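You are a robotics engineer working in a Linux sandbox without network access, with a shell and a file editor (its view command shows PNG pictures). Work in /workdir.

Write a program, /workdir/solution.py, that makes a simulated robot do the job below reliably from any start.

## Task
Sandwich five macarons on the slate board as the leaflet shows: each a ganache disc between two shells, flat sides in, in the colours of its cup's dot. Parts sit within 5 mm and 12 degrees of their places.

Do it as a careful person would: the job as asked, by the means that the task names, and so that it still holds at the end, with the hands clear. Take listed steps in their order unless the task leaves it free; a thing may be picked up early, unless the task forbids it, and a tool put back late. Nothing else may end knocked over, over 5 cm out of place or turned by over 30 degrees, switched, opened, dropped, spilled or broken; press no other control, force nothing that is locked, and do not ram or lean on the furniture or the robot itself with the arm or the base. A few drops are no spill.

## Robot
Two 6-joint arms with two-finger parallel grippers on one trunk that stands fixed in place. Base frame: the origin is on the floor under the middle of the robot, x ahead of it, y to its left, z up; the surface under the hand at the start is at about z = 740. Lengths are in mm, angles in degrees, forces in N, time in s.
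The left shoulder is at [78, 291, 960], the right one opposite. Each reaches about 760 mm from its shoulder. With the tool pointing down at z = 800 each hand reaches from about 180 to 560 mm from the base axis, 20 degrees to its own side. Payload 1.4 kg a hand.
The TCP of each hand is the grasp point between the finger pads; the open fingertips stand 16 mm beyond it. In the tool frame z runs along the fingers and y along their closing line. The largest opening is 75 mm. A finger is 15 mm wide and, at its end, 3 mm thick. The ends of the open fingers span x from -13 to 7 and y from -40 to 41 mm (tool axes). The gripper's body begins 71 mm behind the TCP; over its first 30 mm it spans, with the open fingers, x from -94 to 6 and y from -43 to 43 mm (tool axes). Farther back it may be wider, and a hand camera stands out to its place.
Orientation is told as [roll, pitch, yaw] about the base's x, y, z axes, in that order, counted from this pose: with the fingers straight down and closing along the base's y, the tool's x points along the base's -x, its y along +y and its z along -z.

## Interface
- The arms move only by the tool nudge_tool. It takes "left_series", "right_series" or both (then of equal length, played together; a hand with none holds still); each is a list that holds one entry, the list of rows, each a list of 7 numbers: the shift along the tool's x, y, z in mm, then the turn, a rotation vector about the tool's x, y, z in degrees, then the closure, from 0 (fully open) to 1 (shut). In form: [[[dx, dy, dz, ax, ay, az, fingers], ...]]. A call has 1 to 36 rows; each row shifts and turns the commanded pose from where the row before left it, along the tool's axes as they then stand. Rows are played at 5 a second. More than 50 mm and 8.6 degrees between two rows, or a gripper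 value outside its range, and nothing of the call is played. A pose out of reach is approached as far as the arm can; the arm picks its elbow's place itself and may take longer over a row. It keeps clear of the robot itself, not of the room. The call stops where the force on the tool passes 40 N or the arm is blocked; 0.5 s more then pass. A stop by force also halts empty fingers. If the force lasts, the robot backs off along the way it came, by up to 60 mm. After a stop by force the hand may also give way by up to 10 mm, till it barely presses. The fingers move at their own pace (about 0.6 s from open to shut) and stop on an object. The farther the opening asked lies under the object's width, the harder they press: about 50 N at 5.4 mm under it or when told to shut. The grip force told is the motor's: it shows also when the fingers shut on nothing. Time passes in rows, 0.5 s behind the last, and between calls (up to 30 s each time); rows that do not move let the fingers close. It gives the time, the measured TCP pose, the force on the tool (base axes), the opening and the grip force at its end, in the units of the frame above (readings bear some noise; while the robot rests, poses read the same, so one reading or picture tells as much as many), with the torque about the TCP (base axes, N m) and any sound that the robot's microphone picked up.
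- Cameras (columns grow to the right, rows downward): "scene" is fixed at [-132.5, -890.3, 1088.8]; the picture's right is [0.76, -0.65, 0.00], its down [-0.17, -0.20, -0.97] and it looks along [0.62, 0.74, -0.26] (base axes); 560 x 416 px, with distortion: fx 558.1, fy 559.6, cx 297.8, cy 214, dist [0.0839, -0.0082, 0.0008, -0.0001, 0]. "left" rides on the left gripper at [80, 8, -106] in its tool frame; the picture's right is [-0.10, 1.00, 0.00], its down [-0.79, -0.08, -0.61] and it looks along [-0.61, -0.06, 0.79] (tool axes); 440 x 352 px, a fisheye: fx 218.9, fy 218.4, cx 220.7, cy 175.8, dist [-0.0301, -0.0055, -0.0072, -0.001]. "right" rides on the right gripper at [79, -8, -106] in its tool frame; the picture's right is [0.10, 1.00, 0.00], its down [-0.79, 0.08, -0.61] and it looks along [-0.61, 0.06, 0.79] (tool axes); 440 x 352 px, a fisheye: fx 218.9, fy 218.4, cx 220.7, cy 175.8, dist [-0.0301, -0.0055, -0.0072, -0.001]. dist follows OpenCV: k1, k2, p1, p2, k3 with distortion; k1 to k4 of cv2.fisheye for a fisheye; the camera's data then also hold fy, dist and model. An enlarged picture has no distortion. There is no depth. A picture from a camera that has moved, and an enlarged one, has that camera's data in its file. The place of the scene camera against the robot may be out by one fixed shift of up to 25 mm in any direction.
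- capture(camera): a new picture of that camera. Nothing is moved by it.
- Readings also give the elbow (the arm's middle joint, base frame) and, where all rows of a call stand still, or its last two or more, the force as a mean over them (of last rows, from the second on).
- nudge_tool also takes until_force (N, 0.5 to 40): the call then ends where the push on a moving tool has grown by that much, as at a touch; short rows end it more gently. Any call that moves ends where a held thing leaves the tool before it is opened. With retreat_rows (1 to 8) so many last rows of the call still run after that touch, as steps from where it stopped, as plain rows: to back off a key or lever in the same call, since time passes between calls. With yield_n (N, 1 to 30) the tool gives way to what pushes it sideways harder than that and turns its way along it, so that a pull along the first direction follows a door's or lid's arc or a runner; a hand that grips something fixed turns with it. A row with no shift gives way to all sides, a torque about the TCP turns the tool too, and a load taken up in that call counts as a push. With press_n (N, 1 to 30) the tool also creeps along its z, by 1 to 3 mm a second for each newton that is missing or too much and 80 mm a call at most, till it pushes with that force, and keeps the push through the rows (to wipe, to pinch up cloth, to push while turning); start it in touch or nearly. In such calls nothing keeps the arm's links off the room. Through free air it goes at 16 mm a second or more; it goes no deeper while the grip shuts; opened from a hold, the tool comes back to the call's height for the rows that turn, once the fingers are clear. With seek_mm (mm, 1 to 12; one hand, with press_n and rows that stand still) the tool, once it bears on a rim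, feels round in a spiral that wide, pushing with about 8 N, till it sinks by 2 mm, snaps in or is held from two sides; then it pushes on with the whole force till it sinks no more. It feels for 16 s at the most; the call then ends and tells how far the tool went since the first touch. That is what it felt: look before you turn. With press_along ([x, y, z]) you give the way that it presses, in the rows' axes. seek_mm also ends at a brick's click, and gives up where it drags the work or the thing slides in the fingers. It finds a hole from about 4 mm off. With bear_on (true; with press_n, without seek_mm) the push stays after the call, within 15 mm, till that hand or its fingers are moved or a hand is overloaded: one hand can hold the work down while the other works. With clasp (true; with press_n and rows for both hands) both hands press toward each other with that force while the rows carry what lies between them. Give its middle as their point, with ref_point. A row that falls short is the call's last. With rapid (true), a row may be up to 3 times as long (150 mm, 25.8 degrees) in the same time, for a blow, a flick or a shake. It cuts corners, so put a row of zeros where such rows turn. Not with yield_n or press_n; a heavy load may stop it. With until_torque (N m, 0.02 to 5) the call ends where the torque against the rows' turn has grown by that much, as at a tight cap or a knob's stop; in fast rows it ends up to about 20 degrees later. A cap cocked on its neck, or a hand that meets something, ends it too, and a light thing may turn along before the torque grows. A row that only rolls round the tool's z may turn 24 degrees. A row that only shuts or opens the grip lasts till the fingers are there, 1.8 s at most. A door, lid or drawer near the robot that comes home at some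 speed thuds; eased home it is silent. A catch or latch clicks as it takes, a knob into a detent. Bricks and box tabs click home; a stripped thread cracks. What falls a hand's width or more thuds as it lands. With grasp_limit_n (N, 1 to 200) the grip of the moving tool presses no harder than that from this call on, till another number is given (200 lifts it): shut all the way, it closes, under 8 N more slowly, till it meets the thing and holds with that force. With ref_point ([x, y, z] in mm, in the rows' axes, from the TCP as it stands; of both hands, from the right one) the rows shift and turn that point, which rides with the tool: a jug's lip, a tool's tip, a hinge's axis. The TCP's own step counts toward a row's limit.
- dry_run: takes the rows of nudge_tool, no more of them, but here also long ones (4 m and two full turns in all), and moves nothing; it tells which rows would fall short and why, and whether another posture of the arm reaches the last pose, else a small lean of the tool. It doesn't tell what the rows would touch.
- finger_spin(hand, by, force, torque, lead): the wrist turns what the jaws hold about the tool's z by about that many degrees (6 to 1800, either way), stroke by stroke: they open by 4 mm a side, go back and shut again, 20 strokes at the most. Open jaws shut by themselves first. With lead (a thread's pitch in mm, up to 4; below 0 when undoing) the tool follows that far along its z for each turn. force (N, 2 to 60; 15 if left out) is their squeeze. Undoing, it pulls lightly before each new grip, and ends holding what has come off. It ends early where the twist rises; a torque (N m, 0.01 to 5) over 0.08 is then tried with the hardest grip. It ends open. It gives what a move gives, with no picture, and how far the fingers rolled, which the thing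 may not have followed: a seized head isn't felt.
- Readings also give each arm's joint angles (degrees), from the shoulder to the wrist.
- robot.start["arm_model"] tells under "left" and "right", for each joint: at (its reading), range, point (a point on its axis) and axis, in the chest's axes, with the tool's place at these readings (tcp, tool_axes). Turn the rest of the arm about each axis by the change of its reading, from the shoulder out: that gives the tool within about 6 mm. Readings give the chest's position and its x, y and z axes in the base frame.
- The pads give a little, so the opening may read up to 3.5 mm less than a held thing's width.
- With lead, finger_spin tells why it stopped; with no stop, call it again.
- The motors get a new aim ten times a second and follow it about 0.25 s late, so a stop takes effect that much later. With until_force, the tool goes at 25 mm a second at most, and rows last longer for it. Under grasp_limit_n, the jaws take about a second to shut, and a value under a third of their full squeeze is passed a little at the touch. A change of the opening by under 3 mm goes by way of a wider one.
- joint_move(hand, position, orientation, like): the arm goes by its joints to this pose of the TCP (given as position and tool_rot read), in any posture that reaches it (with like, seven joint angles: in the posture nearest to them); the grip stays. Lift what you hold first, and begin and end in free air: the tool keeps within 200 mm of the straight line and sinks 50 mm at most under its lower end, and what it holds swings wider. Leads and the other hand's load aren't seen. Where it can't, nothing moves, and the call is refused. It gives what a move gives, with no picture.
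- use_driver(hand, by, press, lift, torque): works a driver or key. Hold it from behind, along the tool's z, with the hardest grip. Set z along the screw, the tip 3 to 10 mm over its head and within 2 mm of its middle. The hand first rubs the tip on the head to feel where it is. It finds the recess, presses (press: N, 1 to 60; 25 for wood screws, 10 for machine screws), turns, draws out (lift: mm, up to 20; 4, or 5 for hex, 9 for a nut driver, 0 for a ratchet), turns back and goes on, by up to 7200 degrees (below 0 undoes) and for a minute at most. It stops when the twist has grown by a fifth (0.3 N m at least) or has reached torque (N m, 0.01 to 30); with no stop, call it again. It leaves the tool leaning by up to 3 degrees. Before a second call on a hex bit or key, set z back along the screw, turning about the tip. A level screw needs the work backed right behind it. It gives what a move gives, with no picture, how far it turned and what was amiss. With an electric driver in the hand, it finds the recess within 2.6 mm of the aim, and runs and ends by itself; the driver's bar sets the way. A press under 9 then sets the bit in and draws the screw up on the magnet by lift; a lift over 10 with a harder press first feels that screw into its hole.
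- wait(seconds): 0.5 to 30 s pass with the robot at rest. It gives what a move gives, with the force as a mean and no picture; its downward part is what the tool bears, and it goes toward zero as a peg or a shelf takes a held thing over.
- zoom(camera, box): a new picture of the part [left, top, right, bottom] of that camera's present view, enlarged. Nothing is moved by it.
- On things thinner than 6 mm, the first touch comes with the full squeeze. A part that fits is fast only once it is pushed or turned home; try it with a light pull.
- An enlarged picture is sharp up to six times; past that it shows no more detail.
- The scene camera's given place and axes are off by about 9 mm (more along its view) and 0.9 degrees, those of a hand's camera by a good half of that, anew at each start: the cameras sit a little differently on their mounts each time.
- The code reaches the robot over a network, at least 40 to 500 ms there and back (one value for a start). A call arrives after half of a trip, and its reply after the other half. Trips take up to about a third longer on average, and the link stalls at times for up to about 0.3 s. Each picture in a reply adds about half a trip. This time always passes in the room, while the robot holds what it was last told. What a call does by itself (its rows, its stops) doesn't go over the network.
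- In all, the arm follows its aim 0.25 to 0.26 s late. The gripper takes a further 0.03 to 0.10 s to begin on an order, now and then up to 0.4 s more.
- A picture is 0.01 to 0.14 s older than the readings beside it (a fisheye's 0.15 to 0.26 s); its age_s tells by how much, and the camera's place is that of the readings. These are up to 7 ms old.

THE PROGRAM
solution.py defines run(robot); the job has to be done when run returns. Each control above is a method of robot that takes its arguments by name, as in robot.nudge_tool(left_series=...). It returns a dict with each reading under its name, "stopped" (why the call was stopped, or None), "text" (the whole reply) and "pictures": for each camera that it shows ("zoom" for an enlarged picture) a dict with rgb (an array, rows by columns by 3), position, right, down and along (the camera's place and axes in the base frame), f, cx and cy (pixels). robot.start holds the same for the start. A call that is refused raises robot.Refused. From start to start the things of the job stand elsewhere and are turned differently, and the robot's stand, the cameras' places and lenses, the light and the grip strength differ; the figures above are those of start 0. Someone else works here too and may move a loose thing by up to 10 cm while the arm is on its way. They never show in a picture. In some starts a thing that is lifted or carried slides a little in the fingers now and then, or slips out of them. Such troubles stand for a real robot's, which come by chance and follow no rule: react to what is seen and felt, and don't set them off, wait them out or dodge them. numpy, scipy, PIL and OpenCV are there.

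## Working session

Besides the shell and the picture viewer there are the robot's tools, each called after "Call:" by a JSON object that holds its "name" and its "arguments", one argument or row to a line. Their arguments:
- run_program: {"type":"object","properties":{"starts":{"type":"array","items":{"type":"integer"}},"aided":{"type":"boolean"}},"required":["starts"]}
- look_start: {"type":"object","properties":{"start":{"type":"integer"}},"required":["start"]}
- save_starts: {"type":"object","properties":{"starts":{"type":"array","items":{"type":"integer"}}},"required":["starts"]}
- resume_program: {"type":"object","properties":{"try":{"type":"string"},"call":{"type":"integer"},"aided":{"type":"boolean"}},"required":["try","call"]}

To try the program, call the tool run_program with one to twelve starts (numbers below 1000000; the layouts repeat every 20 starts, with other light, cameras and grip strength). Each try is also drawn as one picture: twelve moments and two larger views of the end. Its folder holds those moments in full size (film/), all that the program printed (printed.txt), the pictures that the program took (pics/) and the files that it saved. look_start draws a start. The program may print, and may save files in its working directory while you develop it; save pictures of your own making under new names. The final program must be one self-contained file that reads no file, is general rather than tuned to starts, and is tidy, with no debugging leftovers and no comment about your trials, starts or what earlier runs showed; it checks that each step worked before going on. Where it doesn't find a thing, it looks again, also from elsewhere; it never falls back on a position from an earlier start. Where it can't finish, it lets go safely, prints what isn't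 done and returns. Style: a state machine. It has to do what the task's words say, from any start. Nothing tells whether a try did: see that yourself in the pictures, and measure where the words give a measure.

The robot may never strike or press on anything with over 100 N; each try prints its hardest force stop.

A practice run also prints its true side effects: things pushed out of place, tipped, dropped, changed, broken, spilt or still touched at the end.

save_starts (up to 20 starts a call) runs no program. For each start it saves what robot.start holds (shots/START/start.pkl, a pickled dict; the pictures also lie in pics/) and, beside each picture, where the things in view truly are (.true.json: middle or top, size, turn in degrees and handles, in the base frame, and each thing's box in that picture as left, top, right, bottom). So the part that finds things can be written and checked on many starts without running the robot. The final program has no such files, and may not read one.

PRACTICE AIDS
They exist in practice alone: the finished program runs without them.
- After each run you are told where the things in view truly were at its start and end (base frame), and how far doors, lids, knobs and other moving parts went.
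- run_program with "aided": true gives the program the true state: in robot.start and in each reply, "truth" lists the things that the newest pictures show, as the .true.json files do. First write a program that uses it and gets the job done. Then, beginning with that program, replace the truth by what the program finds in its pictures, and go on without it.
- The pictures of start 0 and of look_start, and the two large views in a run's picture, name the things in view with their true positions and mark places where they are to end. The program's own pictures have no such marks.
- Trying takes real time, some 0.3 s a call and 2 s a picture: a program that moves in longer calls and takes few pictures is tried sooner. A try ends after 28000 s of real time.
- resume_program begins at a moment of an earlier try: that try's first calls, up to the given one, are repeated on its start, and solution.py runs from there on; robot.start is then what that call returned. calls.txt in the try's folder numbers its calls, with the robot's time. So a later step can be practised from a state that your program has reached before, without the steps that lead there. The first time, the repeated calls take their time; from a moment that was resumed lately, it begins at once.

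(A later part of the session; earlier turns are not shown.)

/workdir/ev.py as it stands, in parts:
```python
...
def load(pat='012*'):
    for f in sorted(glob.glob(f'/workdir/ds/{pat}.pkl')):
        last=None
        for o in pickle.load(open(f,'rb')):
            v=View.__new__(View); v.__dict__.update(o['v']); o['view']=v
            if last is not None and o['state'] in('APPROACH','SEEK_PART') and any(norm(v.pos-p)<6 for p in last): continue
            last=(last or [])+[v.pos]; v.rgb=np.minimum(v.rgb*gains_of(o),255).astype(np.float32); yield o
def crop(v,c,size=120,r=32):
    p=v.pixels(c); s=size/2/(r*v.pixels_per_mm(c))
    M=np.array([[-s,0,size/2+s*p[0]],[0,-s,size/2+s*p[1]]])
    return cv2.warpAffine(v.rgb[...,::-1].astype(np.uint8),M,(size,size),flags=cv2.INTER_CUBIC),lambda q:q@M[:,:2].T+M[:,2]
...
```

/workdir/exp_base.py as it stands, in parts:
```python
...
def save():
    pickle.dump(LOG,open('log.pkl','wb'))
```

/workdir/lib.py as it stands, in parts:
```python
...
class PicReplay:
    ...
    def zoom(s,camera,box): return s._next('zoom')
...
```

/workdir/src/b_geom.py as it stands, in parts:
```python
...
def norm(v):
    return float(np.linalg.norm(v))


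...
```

Call:
{"name": "run_program", "arguments": {
  "starts": [374,341,345,347,350,351,356,359,362,394,395,397]
}}

```text
start 374: the program ran to its end; ended at 1049 s after 574 calls; force stops 0; side effects: none; picture: runs/044_start374/film.png
truly, at the start (base frame, mm): slate board middle [451.0, -194.0, 749.0], turned -79.0 degrees; green shell middle [615.0, 77.0, 749.0], turned 91.0 degrees; chocolate ganache disc middle [433.0, -571.0, 748.0], turned 142.0 degrees; green shell middle [614.0, 145.0, 749.0], turned -89.0 degrees; yellow shell middle [415.0, 73.0, 749.0], turned 91.0 degrees; mango ganache disc middle [361.0, -491.0, 748.0], turned -87.0 degrees; yellow shell middle [413.0, 141.0, 749.0], turned -89.0 degrees; purple shell middle [548.0, 75.0, 749.0], turned 91.0 degrees; vanilla ganache disc middle [364.0, -557.0, 748.0], turned -87.0 degrees; purple shell middle [547.0, 143.0, 749.0], turned -89.0 degrees; brown shell middle [682.0, 78.0, 749.0], turned 91.0 degrees; caramel ganache disc middle [495.0, -485.0, 748.0], turned -87.0 degrees; brown shell middle [681.0, 146.0, 749.0], turned -89.0 degrees; blue shell middle [482.0, 74.0, 749.0], turned 91.0 degrees; raspberry ganache disc middle [428.0, -488.0, 748.0], turned -87.0 degrees; blue shell middle [480.0, 142.0, 749.0], turned -89.0 degrees
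truly, at the end (base frame, mm): slate board middle [451.0, -194.0, 749.0], turned -79.0 degrees; green shell middle [439.0, -62.0, 759.0], turned 94.0 degrees; chocolate ganache disc middle [440.0, -62.0, 769.0], turned -131.0 degrees; green shell middle [439.0, -64.0, 778.0], turned -123.0 degrees; yellow shell middle [452.0, -127.0, 759.0], turned 22.0 degrees; mango ganache disc middle [451.0, -127.0, 768.0], turned -58.0 degrees; yellow shell middle [451.0, -128.0, 778.0], turned -147.0 degrees; purple shell middle [464.0, -191.0, 759.0], turned 65.0 degrees; vanilla ganache disc middle [465.0, -191.0, 768.0], turned -29.0 degrees; purple shell middle [464.0, -192.0, 778.0], turned -138.0 degrees; brown shell middle [477.0, -256.0, 759.0], turned 25.0 degrees; caramel ganache disc middle [478.0, -256.0, 768.0], turned -57.0 degrees; brown shell middle [478.0, -256.0, 778.0], turned -152.0 degrees; blue shell middle [490.0, -321.0, 759.0], turned 44.0 degrees; raspberry ganache disc middle [488.0, -321.0, 768.0], turned -62.0 degrees; blue shell middle [489.0, -320.0, 778.0], turned -153.0 degrees

start 341: the program ran to its end; ended at 650 s after 403 calls; force stops 0; side effects: none; picture: runs/044_start341/film.png
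truly, at the start (base frame, mm): slate board middle [413.0, -183.0, 749.0], turned -91.0 degrees; green shell middle [479.0, 107.0, 749.0], turned 86.0 degrees; chocolate ganache disc middle [409.0, -584.0, 748.0], turned 179.0 degrees; green shell middle [484.0, 174.0, 749.0], turned -94.0 degrees; yellow shell middle [279.0, 121.0, 749.0], turned 86.0 degrees; mango ganache disc middle [362.0, -506.0, 748.0], turned -97.0 degrees; yellow shell middle [283.0, 189.0, 749.0], turned -94.0 degrees; purple shell middle [412.0, 111.0, 749.0], turned 86.0 degrees; vanilla ganache disc middle [353.0, -571.0, 748.0], turned -97.0 degrees; purple shell middle [417.0, 179.0, 749.0], turned -94.0 degrees; brown shell middle [546.0, 102.0, 749.0], turned 86.0 degrees; caramel ganache disc middle [494.0, -523.0, 748.0], turned -97.0 degrees; brown shell middle [551.0, 170.0, 749.0], turned -94.0 degrees; blue shell middle [345.0, 116.0, 749.0], turned 86.0 degrees; raspberry ganache disc middle [428.0, -514.0, 748.0], turned -97.0 degrees; blue shell middle [350.0, 184.0, 749.0], turned -94.0 degrees
truly, at the end (base frame, mm): slate board middle [413.0, -183.0, 749.0], turned -91.0 degrees; green shell middle [427.0, -51.0, 759.0], turned 65.0 degrees; chocolate ganache disc middle [426.0, -51.0, 768.0], turned -108.0 degrees; green shell middle [429.0, -52.0, 778.0], turned -121.0 degrees; yellow shell middle [427.0, -117.0, 759.0], turned 49.0 degrees; mango ganache disc middle [427.0, -116.0, 768.0], turned -37.0 degrees; yellow shell middle [426.0, -117.0, 778.0], turned -133.0 degrees; purple shell middle [426.0, -183.0, 759.0], turned 55.0 degrees; vanilla ganache disc middle [426.0, -184.0, 768.0], turned -38.0 degrees; purple shell middle [425.0, -183.0, 778.0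], turned -145.0 degrees; brown shell middle [426.0, -249.0, 759.0], turned 14.0 degrees; caramel ganache disc middle [425.0, -249.0, 768.0], turned -63.0 degrees; brown shell middle [425.0, -249.0, 778.0], turned -158.0 degrees; blue shell middle [425.0, -315.0, 759.0], turned 28.0 degrees; raspberry ganache disc middle [425.0, -316.0, 768.0], turned -70.0 degrees; blue shell middle [425.0, -314.0, 778.0], turned -155.0 degrees

start 345: the program ran to its end; ended at 609 s after 443 calls; force stops 0; side effects: none; picture: runs/044_start345/film.png
truly, at the start (base frame, mm): slate board middle [342.0, -207.0, 749.0], turned -91.0 degrees; green shell middle [483.0, 93.0, 749.0], turned 89.0 degrees; chocolate ganache disc middle [357.0, -599.0, 748.0], turned -84.0 degrees; green shell middle [484.0, 161.0, 749.0], turned -91.0 degrees; yellow shell middle [282.0, 98.0, 749.0], turned 89.0 degrees; mango ganache disc middle [283.0, -541.0, 748.0], turned -84.0 degrees; yellow shell middle [284.0, 166.0, 749.0], turned -91.0 degrees; purple shell middle [416.0, 95.0, 749.0], turned 89.0 degrees; vanilla ganache disc middle [290.0, -606.0, 748.0], turned -84.0 degrees; purple shell middle [417.0, 163.0, 749.0], turned -91.0 degrees; brown shell middle [550.0, 92.0, 749.0], turned 89.0 degrees; caramel ganache disc middle [432.0, -507.0, 748.0], turned -20.0 degrees; brown shell middle [551.0, 160.0, 749.0], turned -91.0 degrees; blue shell middle [349.0, 96.0, 749.0], turned 89.0 degrees; raspberry ganache disc middle [350.0, -533.0, 748.0], turned -84.0 degrees; blue shell middle [350.0, 164.0, 749.0], turned -91.0 degrees
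truly, at the end (base frame, mm): slate board middle [342.0, -207.0, 749.0], turned -91.0 degrees; green shell middle [357.0, -76.0, 759.0], turned 32.0 degrees; chocolate ganache disc middle [357.0, -76.0, 768.0], turned 0.0 degrees; green shell middle [357.0, -76.0, 778.0], turned -125.0 degrees; yellow shell middle [356.0, -141.0, 759.0], turned 55.0 degrees; mango ganache disc middle [358.0, -141.0, 768.0], turned 8.0 degrees; yellow shell middle [357.0, -141.0, 778.0], turned -128.0 degrees; purple shell middle [356.0, -213.0, 761.0], turned 56.0 degrees; vanilla ganache disc middle [356.0, -204.0, 769.0], turned -13.0 degrees; purple shell middle [358.0, -207.0, 778.0], turned -127.0 degrees; brown shell middle [354.0, -273.0, 759.0], turned 23.0 degrees; caramel ganache disc middle [356.0, -273.0, 768.0], turned 16.0 degrees; brown shell middle [355.0, -274.0, 778.0], turned -164.0 degrees; blue shell middle [353.0, -340.0, 759.0], turned 27.0 degrees; raspberry ganache disc middle [353.0, -340.0, 768.0], turned -52.0 degrees; blue shell middle [353.0, -339.0, 778.0], turned -158.0 degrees

start 347: the program ran to its end; ended at 637 s after 457 calls; force stops 0; side effects: none; picture: runs/044_start347/film.png
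truly, at the start (base frame, mm): slate board middle [418.0, -240.0, 749.0], turned -82.0 degrees; green shell middle [519.0, 92.0, 749.0], turned 92.0 degrees; chocolate ganache disc middle [468.0, -567.0, 748.0], turned -78.0 degrees; green shell middle [516.0, 160.0, 749.0], turned -88.0 degrees; yellow shell middle [318.0, 84.0, 749.0], turned 92.0 degrees; mango ganache disc middle [389.0, -516.0, 748.0], turned -78.0 degrees; yellow shell middle [315.0, 152.0, 749.0], turned -88.0 degrees; purple shell middle [452.0, 90.0, 749.0], turned 92.0 degrees; vanilla ganache disc middle [403.0, -580.0, 748.0], turned -78.0 degrees; purple shell middle [449.0, 158.0, 749.0], turned -88.0 degrees; brown shell middle [586.0, 95.0, 749.0], turned 92.0 degrees; caramel ganache disc middle [521.0, -488.0, 748.0], turned -78.0 degrees; brown shell middle [583.0, 163.0, 749.0], turned -88.0 degrees; blue shell middle [385.0, 87.0, 749.0], turned 92.0 degrees; raspberry ganache disc middle [455.0, -502.0, 748.0], turned -78.0 degrees; blue shell middle [382.0, 155.0, 749.0], turned -88.0 degrees
truly, at the end (base frame, mm): slate board middle [418.0, -240.0, 749.0], turned -82.0 degrees; green shell middle [413.0, -107.0, 759.0], turned 87.0 degrees; chocolate ganache disc middle [414.0, -109.0, 768.0], turned -19.0 degrees; green shell middle [412.0, -107.0, 778.0], turned -118.0 degrees; yellow shell middle [422.0, -173.0, 759.0], turned 56.0 degrees; mango ganache disc middle [423.0, -173.0, 768.0], turned -27.0 degrees; yellow shell middle [422.0, -173.0, 778.0], turned -129.0 degrees; purple shell middle [431.0, -238.0, 759.0], turned 57.0 degrees; vanilla ganache disc middle [433.0, -238.0, 768.0], turned -30.0 degrees; purple shell middle [432.0, -238.0, 778.0], turned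 -153.0 degrees; brown shell middle [441.0, -303.0, 759.0], turned 49.0 degrees; caramel ganache disc middle [441.0, -303.0, 768.0], turned -57.0 degrees; brown shell middle [441.0, -303.0, 778.0], turned 177.0 degrees; blue shell middle [449.0, -369.0, 759.0], turned 33.0 degrees; raspberry ganache disc middle [448.0, -369.0, 768.0], turned -62.0 degrees; blue shell middle [449.0, -370.0, 778.0], turned -152.0 degrees

start 350: the program ran to its end; ended at 786 s after 513 calls; force stops 0; side effects: none; picture: runs/044_start350/film.png
truly, at the start (base frame, mm): slate board middle [415.0, -121.0, 749.0], turned -94.0 degrees; green shell middle [524.0, 194.0, 749.0], turned 81.0 degrees; chocolate ganache disc middle [401.0, -490.0, 748.0], turned -83.0 degrees; green shell middle [535.0, 261.0, 749.0], turned -99.0 degrees; yellow shell middle [326.0, 226.0, 749.0], turned 81.0 degrees; mango ganache disc middle [326.0, -432.0, 748.0], turned -83.0 degrees; yellow shell middle [336.0, 293.0, 749.0], turned -99.0 degrees; purple shell middle [458.0, 205.0, 749.0], turned 81.0 degrees; vanilla ganache disc middle [334.0, -498.0, 748.0], turned -83.0 degrees; purple shell middle [469.0, 272.0, 749.0], turned -99.0 degrees; brown shell middle [590.0, 184.0, 749.0], turned 81.0 degrees; caramel ganache disc middle [459.0, -416.0, 748.0], turned -83.0 degrees; brown shell middle [601.0, 251.0, 749.0], turned -99.0 degrees; blue shell middle [392.0, 215.0, 749.0], turned 81.0 degrees; raspberry ganache disc middle [393.0, -424.0, 748.0], turned -83.0 degrees; blue shell middle [402.0, 282.0, 749.0], turned -99.0 degrees
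truly, at the end (base frame, mm): slate board middle [415.0, -121.0, 749.0], turned -94.0 degrees; green shell middle [438.0, 11.0, 759.0], turned 26.0 degrees; chocolate ganache disc middle [439.0, 8.0, 768.0], turned -14.0 degrees; green shell middle [437.0, 9.0, 778.0], turned -131.0 degrees; yellow shell middle [433.0, -56.0, 759.0], turned 53.0 degrees; mango ganache disc middle [434.0, -54.0, 768.0], turned -22.0 degrees; yellow shell middle [433.0, -57.0, 778.0], turned -142.0 degrees; purple shell middle [429.0, -121.0, 759.0], turned 45.0 degrees; vanilla ganache disc middle [431.0, -120.0, 768.0], turned -20.0 degrees; purple shell middle [428.0, -121.0, 778.0], turned -145.0 degrees; brown shell middle [423.0, -188.0, 759.0], turned 78.0 degrees; caramel ganache disc middle [425.0, -186.0, 768.0], turned -48.0 degrees; brown shell middle [425.0, -186.0, 778.0], turned 153.0 degrees; blue shell middle [418.0, -254.0, 759.0], turned 23.0 degrees; raspberry ganache disc middle [419.0, -254.0, 769.0], turned -55.0 degrees; blue shell middle [418.0, -255.0, 778.0], turned -169.0 degrees

start 351: the program ran to its end; ended at 763 s after 536 calls; force stops 0; side effects: none; picture: runs/044_start351/film.png
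truly, at the start (base frame, mm): slate board middle [387.0, -198.0, 749.0], turned -78.0 degrees; green shell middle [478.0, 139.0, 749.0], turned 81.0 degrees; chocolate ganache disc middle [468.0, -533.0, 748.0], turned -84.0 degrees; green shell middle [488.0, 207.0, 749.0], turned -99.0 degrees; yellow shell middle [279.0, 171.0, 749.0], turned 81.0 degrees; mango ganache disc middle [377.0, -467.0, 748.0], turned -111.0 degrees; yellow shell middle [275.0, 248.0, 749.0], turned 57.0 degrees; purple shell middle [412.0, 150.0, 749.0], turned 81.0 degrees; vanilla ganache disc middle [403.0, -558.0, 748.0], turned -27.0 degrees; purple shell middle [422.0, 217.0, 749.0], turned -99.0 degrees; brown shell middle [544.0, 129.0, 749.0], turned 81.0 degrees; caramel ganache disc middle [527.0, -460.0, 748.0], turned -84.0 degrees; brown shell middle [555.0, 196.0, 749.0], turned -99.0 degrees; blue shell middle [345.0, 160.0, 749.0], turned 81.0 degrees; raspberry ganache disc middle [461.0, -467.0, 748.0], turned -84.0 degrees; blue shell middle [356.0, 228.0, 749.0], turned -99.0 degrees
truly, at the end (base frame, mm): slate board middle [387.0, -198.0, 749.0], turned -78.0 degrees; green shell middle [372.0, -66.0, 759.0], turned 52.0 degrees; chocolate ganache disc middle [371.0, -65.0, 768.0], turned -23.0 degrees; green shell middle [372.0, -67.0, 778.0], turned -136.0 degrees; yellow shell middle [386.0, -131.0, 759.0], turned 44.0 degrees; mango ganache disc middle [387.0, -130.0, 768.0], turned -56.0 degrees; yellow shell middle [386.0, -130.0, 778.0], turned 41.0 degrees; purple shell middle [400.0, -196.0, 759.0], turned 46.0 degrees; vanilla ganache disc middle [402.0, -195.0, 768.0], turned 40.0 degrees; purple shell middle [401.0, -196.0, 778.0], turned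 -151.0 degrees; brown shell middle [414.0, -260.0, 759.0], turned -6.0 degrees; caramel ganache disc middle [415.0, -260.0, 768.0], turned -59.0 degrees; brown shell middle [415.0, -259.0, 778.0], turned -163.0 degrees; blue shell middle [427.0, -325.0, 759.0], turned 18.0 degrees; raspberry ganache disc middle [427.0, -325.0, 768.0], turned -66.0 degrees; blue shell middle [428.0, -325.0, 778.0], turned -171.0 degrees

start 356: the program ran to its end; ended at 682 s after 391 calls; force stops 0; side effects: none; picture: runs/044_start356/film.png
truly, at the start (base frame, mm): slate board middle [329.0, -208.0, 749.0], turned -98.0 degrees; green shell middle [444.0, 96.0, 749.0], turned 87.0 degrees; chocolate ganache disc middle [470.0, -567.0, 748.0], turned -80.0 degrees; green shell middle [447.0, 164.0, 749.0], turned -93.0 degrees; yellow shell middle [243.0, 106.0, 749.0], turned 87.0 degrees; mango ganache disc middle [382.0, -501.0, 748.0], turned 39.0 degrees; yellow shell middle [246.0, 174.0, 749.0], turned -93.0 degrees; purple shell middle [377.0, 99.0, 749.0], turned 87.0 degrees; vanilla ganache disc middle [404.0, -578.0, 748.0], turned -80.0 degrees; purple shell middle [372.0, 173.0, 749.0], turned 10.0 degrees; brown shell middle [511.0, 93.0, 749.0], turned 87.0 degrees; caramel ganache disc middle [525.0, -491.0, 748.0], turned -80.0 degrees; brown shell middle [514.0, 161.0, 749.0], turned -93.0 degrees; blue shell middle [310.0, 103.0, 749.0], turned 87.0 degrees; raspberry ganache disc middle [459.0, -502.0, 748.0], turned -80.0 degrees; blue shell middle [313.0, 170.0, 749.0], turned -93.0 degrees
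truly, at the end (base frame, mm): slate board middle [329.0, -208.0, 749.0], turned -98.0 degrees; green shell middle [361.0, -79.0, 759.0], turned 92.0 degrees; chocolate ganache disc middle [360.0, -80.0, 768.0], turned -18.0 degrees; green shell middle [362.0, -79.0, 778.0], turned -126.0 degrees; yellow shell middle [352.0, -144.0, 759.0], turned 48.0 degrees; mango ganache disc middle [353.0, -145.0, 768.0], turned 98.0 degrees; yellow shell middle [354.0, -145.0, 778.0], turned -136.0 degrees; purple shell middle [342.0, -210.0, 759.0], turned 54.0 degrees; purple shell middle [341.0, -211.0, 778.0], turned -29.0 degrees; brown shell middle [333.0, -275.0, 759.0], turned 1.0 degrees; caramel ganache disc middle [333.0, -276.0, 768.0], turned -69.0 degrees; brown shell middle [335.0, -276.0, 778.0], turned -169.0 degrees; blue shell middle [323.0, -341.0, 759.0], turned 20.0 degrees; raspberry ganache disc middle [322.0, -339.0, 769.0], turned -63.0 degrees; blue shell middle [323.0, -342.0, 778.0], turned -147.0 degrees; folded t-shirt middle [98.0, 535.0, 771.0], turned -89.0 degrees

start 359: the program ran to its end; ended at 825 s after 468 calls; force stops 0; side effects: none; picture: runs/044_start359/film.png
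truly, at the start (base frame, mm): slate board middle [378.0, -112.0, 749.0], turned -76.0 degrees; green shell middle [542.0, 206.0, 749.0], turned 90.0 degrees; chocolate ganache disc middle [380.0, -464.0, 748.0], turned -99.0 degrees; green shell middle [542.0, 274.0, 749.0], turned -90.0 degrees; yellow shell middle [341.0, 207.0, 749.0], turned 90.0 degrees; mango ganache disc middle [330.0, -374.0, 748.0], turned 56.0 degrees; yellow shell middle [341.0, 275.0, 749.0], turned -90.0 degrees; purple shell middle [475.0, 206.0, 749.0], turned 90.0 degrees; vanilla ganache disc middle [314.0, -453.0, 748.0], turned -99.0 degrees; purple shell middle [475.0, 274.0, 749.0], turned -90.0 degrees; brown shell middle [609.0, 205.0, 749.0], turned 90.0 degrees; caramel ganache disc middle [457.0, -410.0, 748.0], turned -99.0 degrees; brown shell middle [609.0, 273.0, 749.0], turned -90.0 degrees; blue shell middle [408.0, 206.0, 749.0], turned 90.0 degrees; raspberry ganache disc middle [391.0, -399.0, 748.0], turned -99.0 degrees; blue shell middle [408.0, 274.0, 749.0], turned -90.0 degrees
truly, at the end (base frame, mm): slate board middle [378.0, -112.0, 749.0], turned -76.0 degrees; green shell middle [359.0, 19.0, 759.0], turned 43.0 degrees; chocolate ganache disc middle [359.0, 18.0, 768.0], turned -26.0 degrees; green shell middle [360.0, 17.0, 778.0], turned -130.0 degrees; yellow shell middle [375.0, -45.0, 759.0], turned 61.0 degrees; mango ganache disc middle [376.0, -45.0, 768.0], turned 155.0 degrees; yellow shell middle [374.0, -45.0, 778.0], turned -132.0 degrees; purple shell middle [391.0, -109.0, 759.0], turned 53.0 degrees; vanilla ganache disc middle [390.0, -108.0, 768.0], turned -40.0 degrees; purple shell middle [392.0, -110.0, 778.0], turned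 -137.0 degrees; brown shell middle [407.0, -173.0, 759.0], turned 52.0 degrees; caramel ganache disc middle [408.0, -174.0, 768.0], turned -64.0 degrees; brown shell middle [406.0, -173.0, 778.0], turned -146.0 degrees; blue shell middle [422.0, -238.0, 759.0], turned 36.0 degrees; raspberry ganache disc middle [422.0, -238.0, 768.0], turned -74.0 degrees; blue shell middle [424.0, -236.0, 778.0], turned -155.0 degrees

start 362: the program ran to its end; ended at 721 s after 439 calls; force stops 0; side effects: none; picture: runs/044_start362/film.png
truly, at the start (base frame, mm): slate board middle [472.0, -213.0, 749.0], turned -85.0 degrees; green shell middle [522.0, 90.0, 749.0], turned 81.0 degrees; chocolate ganache disc middle [479.0, -574.0, 748.0], turned -91.0 degrees; green shell middle [533.0, 158.0, 749.0], turned -99.0 degrees; yellow shell middle [324.0, 122.0, 749.0], turned 81.0 degrees; mango ganache disc middle [414.0, -507.0, 748.0], turned -91.0 degrees; yellow shell middle [334.0, 189.0, 749.0], turned -99.0 degrees; purple shell middle [456.0, 101.0, 749.0], turned 81.0 degrees; vanilla ganache disc middle [412.0, -573.0, 748.0], turned -91.0 degrees; purple shell middle [467.0, 168.0, 749.0], turned -99.0 degrees; brown shell middle [588.0, 80.0, 749.0], turned 81.0 degrees; caramel ganache disc middle [548.0, -509.0, 748.0], turned -91.0 degrees; brown shell middle [599.0, 147.0, 749.0], turned -99.0 degrees; blue shell middle [390.0, 111.0, 749.0], turned 81.0 degrees; raspberry ganache disc middle [474.0, -489.0, 748.0], turned 115.0 degrees; blue shell middle [400.0, 178.0, 749.0], turned -99.0 degrees
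truly, at the end (base frame, mm): slate board middle [472.0, -213.0, 749.0], turned -85.0 degrees; green shell middle [474.0, -80.0, 759.0], turned 63.0 degrees; chocolate ganache disc middle [475.0, -79.0, 768.0], turned -31.0 degrees; green shell middle [476.0, -81.0, 778.0], turned -124.0 degrees; yellow shell middle [480.0, -146.0, 759.0], turned 43.0 degrees; mango ganache disc middle [481.0, -146.0, 768.0], turned -41.0 degrees; yellow shell middle [481.0, -145.0, 778.0], turned -140.0 degrees; purple shell middle [485.0, -212.0, 759.0], turned 47.0 degrees; vanilla ganache disc middle [487.0, -212.0, 768.0], turned -42.0 degrees; purple shell middle [486.0, -212.0, 778.0], turned -160.0 degrees; brown shell middle [491.0, -277.0, 759.0], turned 16.0 degrees; caramel ganache disc middle [492.0, -277.0, 768.0], turned -65.0 degrees; brown shell middle [493.0, -278.0, 778.0], turned -171.0 degrees; blue shell middle [497.0, -343.0, 759.0], turned 24.0 degrees; raspberry ganache disc middle [496.0, -343.0, 768.0], turned 164.0 degrees; blue shell middle [496.0, -343.0, 778.0], turned -177.0 degrees

start 394: the program ran to its end; ended at 823 s after 543 calls; force stops 0; side effects: none; picture: runs/044_start394/film.png
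truly, at the start (base frame, mm): slate board middle [451.0, -194.0, 749.0], turned -79.0 degrees; green shell middle [615.0, 77.0, 749.0], turned 91.0 degrees; chocolate ganache disc middle [433.0, -571.0, 748.0], turned 142.0 degrees; green shell middle [614.0, 145.0, 749.0], turned -89.0 degrees; yellow shell middle [414.0, 73.0, 749.0], turned 91.0 degrees; mango ganache disc middle [362.0, -491.0, 748.0], turned -87.0 degrees; yellow shell middle [413.0, 141.0, 749.0], turned -89.0 degrees; purple shell middle [548.0, 76.0, 749.0], turned 91.0 degrees; vanilla ganache disc middle [365.0, -557.0, 748.0], turned -87.0 degrees; purple shell middle [547.0, 144.0, 749.0], turned -89.0 degrees; brown shell middle [682.0, 79.0, 749.0], turned 91.0 degrees; caramel ganache disc middle [495.0, -485.0, 748.0], turned -87.0 degrees; brown shell middle [681.0, 147.0, 749.0], turned -89.0 degrees; blue shell middle [481.0, 74.0, 749.0], turned 91.0 degrees; raspberry ganache disc middle [428.0, -488.0, 748.0], turned -87.0 degrees; blue shell middle [480.0, 142.0, 749.0], turned -89.0 degrees
truly, at the end (base frame, mm): slate board middle [451.0, -194.0, 749.0], turned -79.0 degrees; green shell middle [439.0, -62.0, 759.0], turned 80.0 degrees; chocolate ganache disc middle [438.0, -61.0, 768.0], turned -134.0 degrees; green shell middle [440.0, -60.0, 778.0], turned -118.0 degrees; yellow shell middle [451.0, -127.0, 759.0], turned 70.0 degrees; mango ganache disc middle [454.0, -127.0, 768.0], turned -32.0 degrees; yellow shell middle [450.0, -128.0, 778.0], turned -117.0 degrees; purple shell middle [464.0, -191.0, 759.0], turned 61.0 degrees; vanilla ganache disc middle [465.0, -191.0, 768.0], turned -27.0 degrees; purple shell middle [465.0, -192.0, 778.0], turned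 -108.0 degrees; brown shell middle [477.0, -256.0, 759.0], turned 68.0 degrees; caramel ganache disc middle [479.0, -256.0, 768.0], turned -52.0 degrees; brown shell middle [479.0, -255.0, 778.0], turned -122.0 degrees; blue shell middle [490.0, -321.0, 759.0], turned 71.0 degrees; raspberry ganache disc middle [490.0, -320.0, 768.0], turned 7.0 degrees; blue shell middle [489.0, -321.0, 778.0], turned -124.0 degrees

start 395: the program ran to its end; ended at 768 s after 506 calls; force stops 0; side effects: none; picture: runs/044_start395/film.png
truly, at the start (base frame, mm): slate board middle [474.0, -255.0, 749.0], turned -91.0 degrees; green shell middle [602.0, 44.0, 749.0], turned 92.0 degrees; chocolate ganache disc middle [512.0, -638.0, 748.0], turned -92.0 degrees; green shell middle [600.0, 112.0, 749.0], turned -88.0 degrees; yellow shell middle [402.0, 37.0, 749.0], turned 92.0 degrees; mango ganache disc middle [453.0, -554.0, 748.0], turned 163.0 degrees; yellow shell middle [399.0, 105.0, 749.0], turned -88.0 degrees; purple shell middle [536.0, 42.0, 749.0], turned 92.0 degrees; vanilla ganache disc middle [445.0, -636.0, 748.0], turned -92.0 degrees; purple shell middle [533.0, 110.0, 749.0], turned -88.0 degrees; brown shell middle [669.0, 47.0, 749.0], turned 92.0 degrees; caramel ganache disc middle [581.0, -575.0, 748.0], turned -92.0 degrees; brown shell middle [667.0, 115.0, 749.0], turned -88.0 degrees; blue shell middle [469.0, 39.0, 749.0], turned 92.0 degrees; raspberry ganache disc middle [515.0, -572.0, 748.0], turned -92.0 degrees; blue shell middle [466.0, 107.0, 749.0], turned -88.0 degrees
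truly, at the end (base frame, mm): slate board middle [475.0, -255.0, 749.0], turned -91.0 degrees; green shell middle [490.0, -122.0, 759.0], turned 56.0 degrees; chocolate ganache disc middle [492.0, -123.0, 768.0], turned -32.0 degrees; green shell middle [492.0, -123.0, 778.0], turned -99.0 degrees; yellow shell middle [489.0, -189.0, 759.0], turned 62.0 degrees; mango ganache disc middle [489.0, -189.0, 768.0], turned -132.0 degrees; yellow shell middle [491.0, -187.0, 778.0], turned -124.0 degrees; purple shell middle [488.0, -255.0, 759.0], turned 61.0 degrees; purple shell middle [488.0, -255.0, 778.0], turned -143.0 degrees; brown shell middle [486.0, -321.0, 759.0], turned 28.0 degrees; caramel ganache disc middle [487.0, -322.0, 768.0], turned -66.0 degrees; brown shell middle [486.0, -319.0, 778.0], turned -158.0 degrees; blue shell middle [485.0, -387.0, 759.0], turned 40.0 degrees; raspberry ganache disc middle [486.0, -386.0, 768.0], turned -72.0 degrees; blue shell middle [483.0, -388.0, 778.0], turned -146.0 degrees; ganache tray middle [513.0, -605.0, 744.0], turned -92.0 degrees

start 397: the program ran to its end; ended at 752 s after 548 calls; force stops 0; side effects: none; picture: runs/044_start397/film.png
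truly, at the start (base frame, mm): slate board middle [476.0, -234.0, 749.0], turned -99.0 degrees; green shell middle [578.0, 52.0, 749.0], turned 94.0 degrees; chocolate ganache disc middle [448.0, -558.0, 748.0], turned -97.0 degrees; green shell middle [573.0, 120.0, 749.0], turned -86.0 degrees; yellow shell middle [377.0, 39.0, 749.0], turned 94.0 degrees; mango ganache disc middle [390.0, -484.0, 748.0], turned -97.0 degrees; yellow shell middle [373.0, 107.0, 749.0], turned -86.0 degrees; purple shell middle [511.0, 48.0, 749.0], turned 94.0 degrees; vanilla ganache disc middle [381.0, -550.0, 748.0], turned -97.0 degrees; purple shell middle [506.0, 116.0, 749.0], turned -86.0 degrees; brown shell middle [644.0, 57.0, 749.0], turned 94.0 degrees; caramel ganache disc middle [522.0, -501.0, 748.0], turned -97.0 degrees; brown shell middle [640.0, 139.0, 749.0], turned -91.0 degrees; blue shell middle [444.0, 43.0, 749.0], turned 94.0 degrees; raspberry ganache disc middle [461.0, -482.0, 748.0], turned -1.0 degrees; blue shell middle [439.0, 111.0, 749.0], turned -86.0 degrees
truly, at the end (base frame, mm): slate board middle [477.0, -234.0, 749.0], turned -99.0 degrees; green shell middle [509.0, -105.0, 759.0], turned 87.0 degrees; chocolate ganache disc middle [509.0, -107.0, 768.0], turned -39.0 degrees; green shell middle [511.0, -104.0, 778.0], turned -132.0 degrees; yellow shell middle [499.0, -171.0, 759.0], turned 63.0 degrees; mango ganache disc middle [500.0, -171.0, 768.0], turned -51.0 degrees; yellow shell middle [501.0, -170.0, 778.0], turned -120.0 degrees; purple shell middle [490.0, -236.0, 759.0], turned 64.0 degrees; vanilla ganache disc middle [491.0, -237.0, 768.0], turned -49.0 degrees; purple shell middle [489.0, -235.0, 778.0], turned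 -144.0 degrees; brown shell middle [480.0, -301.0, 759.0], turned 27.0 degrees; caramel ganache disc middle [480.0, -303.0, 768.0], turned -80.0 degrees; brown shell middle [479.0, -300.0, 778.0], turned -135.0 degrees; blue shell middle [470.0, -366.0, 759.0], turned 39.0 degrees; raspberry ganache disc middle [470.0, -365.0, 768.0], turned 29.0 degrees; blue shell middle [469.0, -367.0, 778.0], turned -115.0 degrees
```

```bash
cd /workdir && cat meas.py && head -2 m040.txt && cat > m044.txt <<'E'
374 451 -194 -79 439 -62 440 -62 439 -64 452 -127 451 -127 451 -128 464 -191 465 -191 464 -192 477 -256 478 -256 478 -256 490 -321 488 -321 489 -320
341 413 -183 -91 427 -51 426 -51 429 -52 427 -117 427 -116 426 -117 426 -183 426 -184 425 -183 426 -249 425 -249 425 -249 425 -315 425 -316 425 -314
345 342 -207 -91 357 -76 357 -76 357 -76 356 -141 358 -141 357 -141 356 -213 356 -204 358 -207 354 -273 356 -273 355 -274 353 -340 353 -340 353 -339
347 418 -240 -82 413 -107 414 -109 412 -107 422 -173 423 -173 422 -173 431 -238 433 -238 432 -238 441 -303 441 -303 441 -303 449 -369 448 -369 449 -370
350 415 -121 -94 438 11 439 8 437 9 433 -56 434 -54 433 -57 429 -121 431 -120 428 -121 423 -188 425 -186 425 -186 418 -254 419 -254 418 -255
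351 387 -198 -78 372 -66 371 -65 372 -67 386 -131 387 -130 386 -130 400 -196 402 -195 401 -196 414 -260 415 -260 415 -259 427 -325 427 -325 428 -325
356 329 -208 -98 361 -79 360 -80 362 -79 352 -144 353 -145 354 -145 342 -210 nan nan 341 -211 333 -275 333 -276 335 -276 323 -341 322 -339 323 -342
359 378 -112 -76 359 19 359 18 360 17 375 -45 376 -45 374 -45 391 -109 390 -108 392 -110 407 -173 408 -174 406 -173 422 -238 422 -238 424 -236
362 472 -213 -85 474 -80 475 -79 476 -81 480 -146 481 -146 481 -145 485 -212 487 -212 486 -212 491 -277 492 -277 493 -278 497 -343 496 -343 496 -343
394 451 -194 -79 439 -62 438 -61 440 -60 451 -127 454 -127 450 -128 464 -191 465 -191 465 -192 477 -256 479 -256 479 -255 490 -321 490 -320 489 -321
395 475 -255 -91 490 -122 492 -123 492 -123 489 -189 489 -189 491 -187 488 -255 nan nan 488 -255 486 -321 487 -322 486 -319 485 -387 486 -386 483 -388
397 477 -234 -99 509 -105 509 -107 511 -104 499 -171 500 -171 501 -170 490 -236 491 -237 489 -235 480 -301 480 -303 479 -300 470 -366 470 -365 469 -367
E
python3 - <<'E'
import numpy as np
for l in open('m044.txt'):
    t=np.array(l.split(),float); a=np.radians(t[3]); u=np.array([np.cos(a),np.sin(a)]); v=np.array([-u[1],u[0]])
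    P=t[4:].reshape(5,3,2); G=t[1:3]+13.5*v+66*np.arange(-2,3)[:,None]*u
    d=np.linalg.norm(P-G[:,None],axis=-1); print(int(t[0]),'max %.1f'%np.nanmax(d),'by layer',np.round(np.nanmax(d,0),1),'unseen',int(np.isnan(d).sum()))
E
cat runs/044_*/printed.txt; cat sheet2.py | head -40; ls runs/044_start345/pics | wc -l
```

```text
import numpy as np,sys
# start: board x y yaw | 15 (x y) pairs, '- -' when hidden
for line in open(sys.argv[1]):
    if not line.strip(): continue
    t=line.replace('|',' ').split(); s=t[0]; bx,by,a=map(float,t[1:4]); v=t[4:]
    P=np.array([[np.nan if x=='-' else float(x) for x in v[2*i:2*i+2]] for i in range(15)])
    best=None
    for da in np.arange(-0.5,0.51,0.1):
        r=np.radians(a+da); ex=np.array([np.cos(r),np.sin(r)]); ey=np.array([-np.sin(r),np.cos(r)])
        G=np.array([[bx,by]+ex*66*(i//3-2)+ey*13.5 for i in range(15)])
        e=np.linalg.norm(P-G,axis=1); c=np.sum(e[::3]**2)
        if best is None or c<best[0]: best=c,e
    e=best[1]; print(s,'max %.1f'%np.nanmax(e),' l %.1f g %.1f u %.1f'%tuple(np.nanmax(e[k::3]) for k in range(3)), 'hidden',int(np.isnan(e).sum()))
320 382 -237 -107 | 433 -115 434 -115 433 -113 414 -178 413 -177 414 -178 395 -241 397 -240 395 -242 375 -304 376 -305 375 -304 356 -368 356 -367 357 -369
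321 413 -183 -91 | 427 -51 427 -51 430 -51 427 -117 427 -116 427 -116 426 -184 428 -183 427 -184 426 -249 425 -249 424 -249 425 -315 426 -316 425 -315
374 max 2.2 by layer [0.6 1.4 2.2] unseen 0
341 max 2.8 by layer [1.8 2.8 1.7] unseen 0
345 max 5.8 by layer [5.8 3.3 2.5] unseen 0
347 max 1.9 by layer [0.8 1.9 1.4] unseen 0
350 max 3.2 by layer [1.3 3.2 2.1] unseen 0
351 max 2.1 by layer [0.9 2.1 1.3] unseen 0
356 max 2.6 by layer [1.1 2.6 2.5] unseen 1
359 max 2.5 by layer [1.6 1.6 2.5] unseen 0
362 max 2.2 by layer [0.6 1.7 2.2] unseen 0
394 max 2.5 by layer [0.8 2.4 2.5] unseen 0
395 max 3.3 by layer [1.5 1.2 3.3] unseen 1
397 max 2.4 by layer [2.1 2.4 1.7] unseen 0
import sys,glob,os,re
from PIL import Image,ImageDraw
# rows: two pictures before each late wide picture, that picture, and two after
rows=[]
for run in sys.argv[2:]:
    fs=sorted(glob.glob(f'runs/{run}/pics/*.png')); fs=[f for f in fs if not os.path.basename(f).startswith('000')]
    wide=[i for i,f in enumerate(fs) if 'zoom' not in f]
    skip=30 if '314' in run else 15
    last=-9
    for i in wide[skip:]:
        if i-last>1: rows.append((run,fs[i-2:i+3]))
        last=i
print(len(rows))
W,H=260,208
for p in range(0,len(rows),6):
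    part=rows[p:p+6]
    im=Image.new('RGB',(W*5,H*len(part)))
    for r,(run,fs) in enumerate(part):
        for c,f in enumerate(fs):
            t=Image.open(f).convert('RGB').resize((W,H),Image.LANCZOS); ImageDraw.Draw(t).text((3,3),run[-3:]+' '+os.path.basename(f)[:3],fill=(255,0,0))
            im.paste(t,(W*c,H*r))
    im.save(f'{sys.argv[1]}{p//6}.png')
304
```

View /workdir/runs/044_start345/film.png

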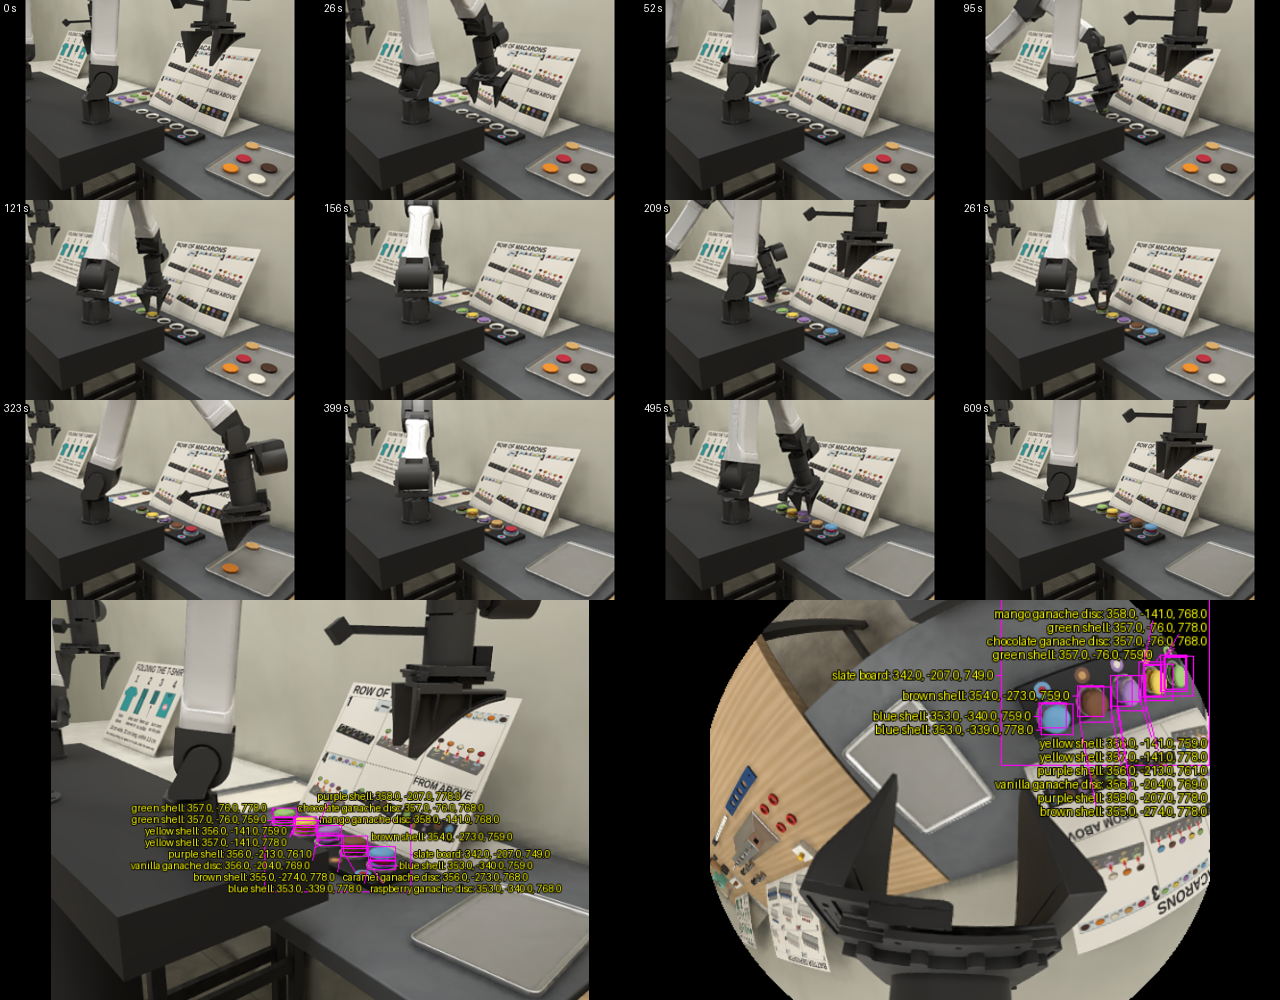

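```bash
cd /workdir && python3 - <<'E'
import glob,json,os,numpy as np
from PIL import Image,ImageDraw
def near(run,P,dist):
    out=[]
    for f in sorted(glob.glob(f'runs/{run}/pics/*zoom.png')):
        d=json.load(open(f[:-4]+'.json')); v=np.array(P)-d['position']; z=v@d['along']
        if z<=0: continue
        u,w=d['cx']+d['f']*(v@d['right'])/z,d['cy']+d['f']*(v@d['down'])/z
        im=Image.open(f); W,H=im.size
        if abs(u-W/2)<W*dist and 0.05*H<w<0.95*H: out.append((f,u,w,d['f']/z))
    return out
def sheet(items,name,cols,S=180):
    im=Image.new('RGB',(S*cols,S*((len(items)+cols-1)//cols)))
    for i,(f,u,w,k) in enumerate(items):
        r=52*k; t=Image.open(f).convert('RGB').crop((int(u-r),int(w-r),int(u+r),int(w+r))).resize((S,S),Image.LANCZOS)
        ImageDraw.Draw(t).text((3,3),f.split('start')[1][:3]+' '+os.path.basename(f)[:3],fill=(255,0,0)); im.paste(t,(S*(i%cols),S*(i//cols)))
    im.save(name)
a=near('044_start345',[355.5,-207,768],0.16); print(len(a)); sheet(a[-35:],'v/p345.png',7)
b=near('044_start356',[342,-210,770],0.16)[-12:]+near('044_start395',[488,-255,770],0.16)[-12:]; sheet(b,'v/hid.png',6,200)
E
python3 sheet2.py v/late $(ls runs|grep ^044|grep -v 374); ls v/late*
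```

```text
29
11
v/late0.png
v/late1.png
```

View /workdir/v/p345.png

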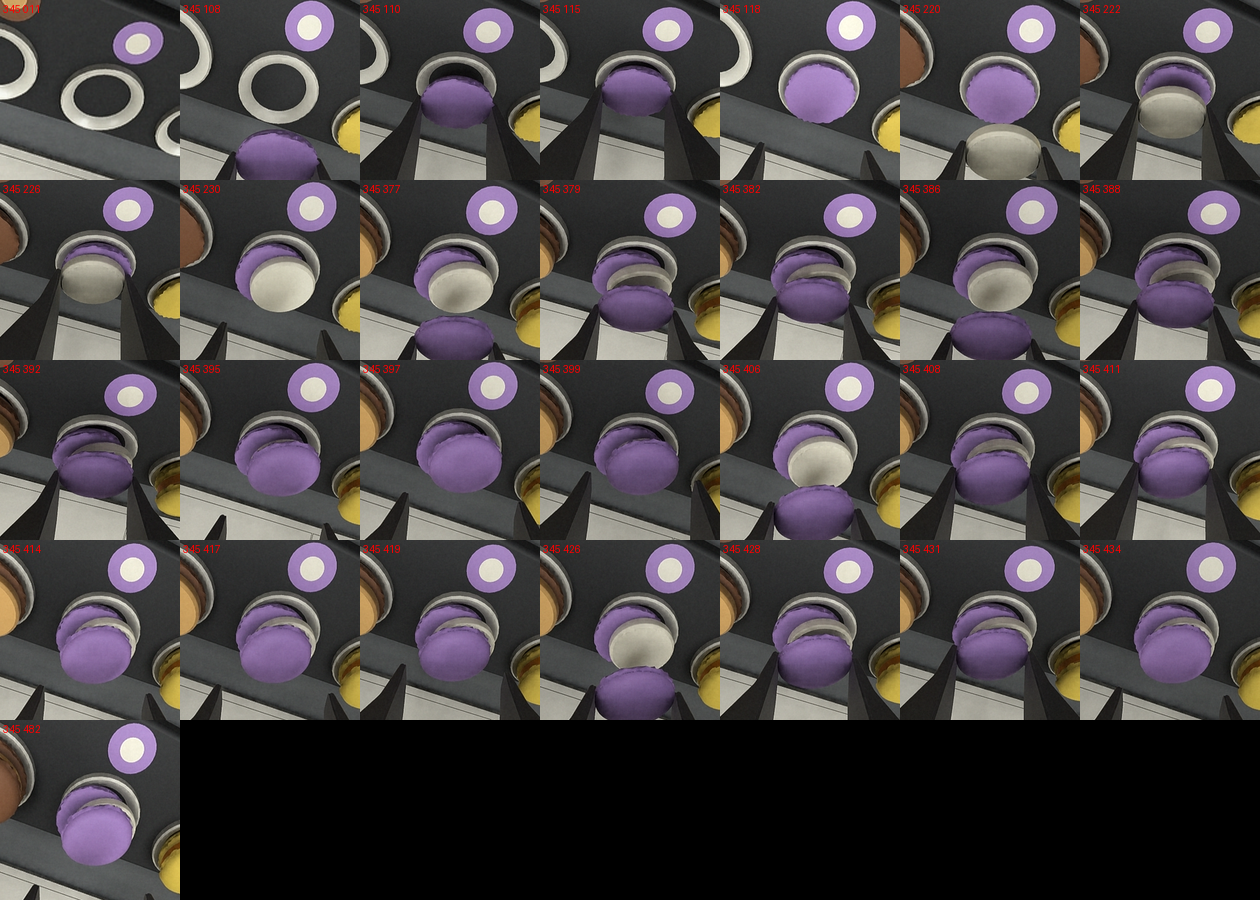

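View /workdir/v/hid.png

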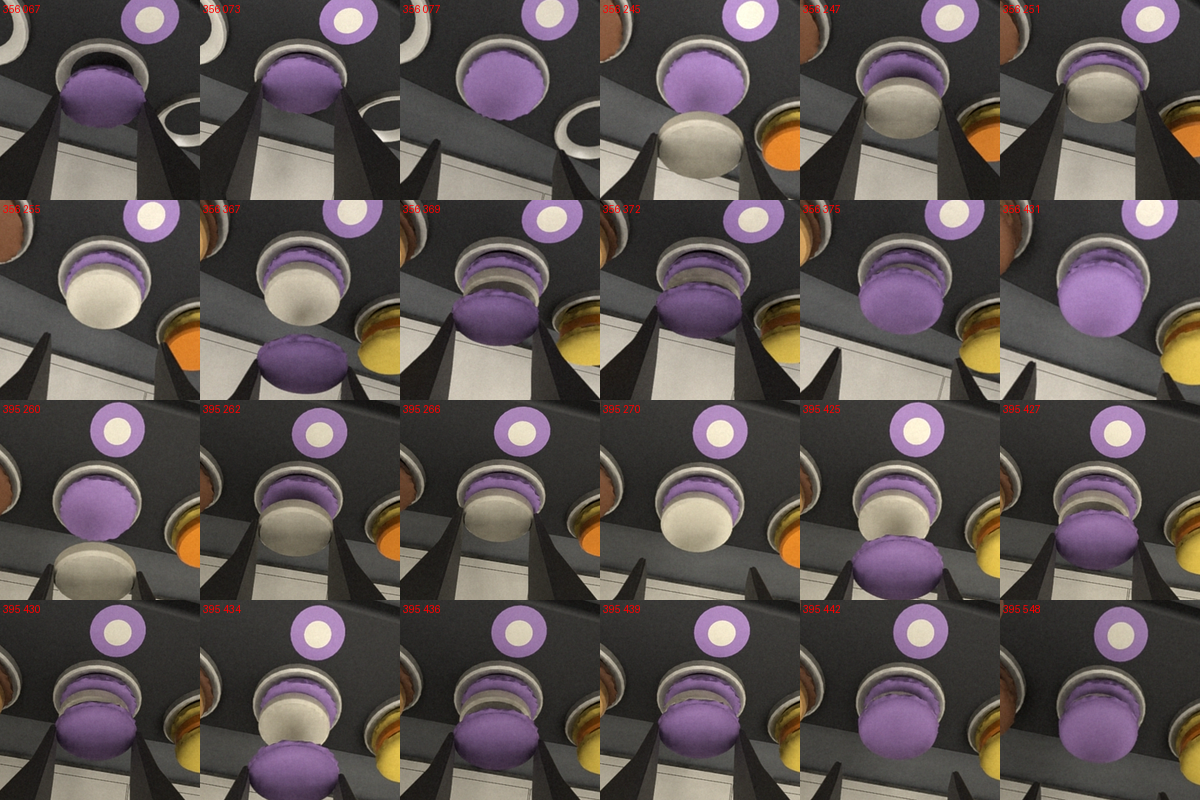

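```bash
cd /workdir && python3 sheet2.py v/l374_ 044_start374; ls v/l374_*; cmp solution.py old/final_5.py && echo final
```

```text
10
v/l374_0.png
v/l374_1.png
final
```

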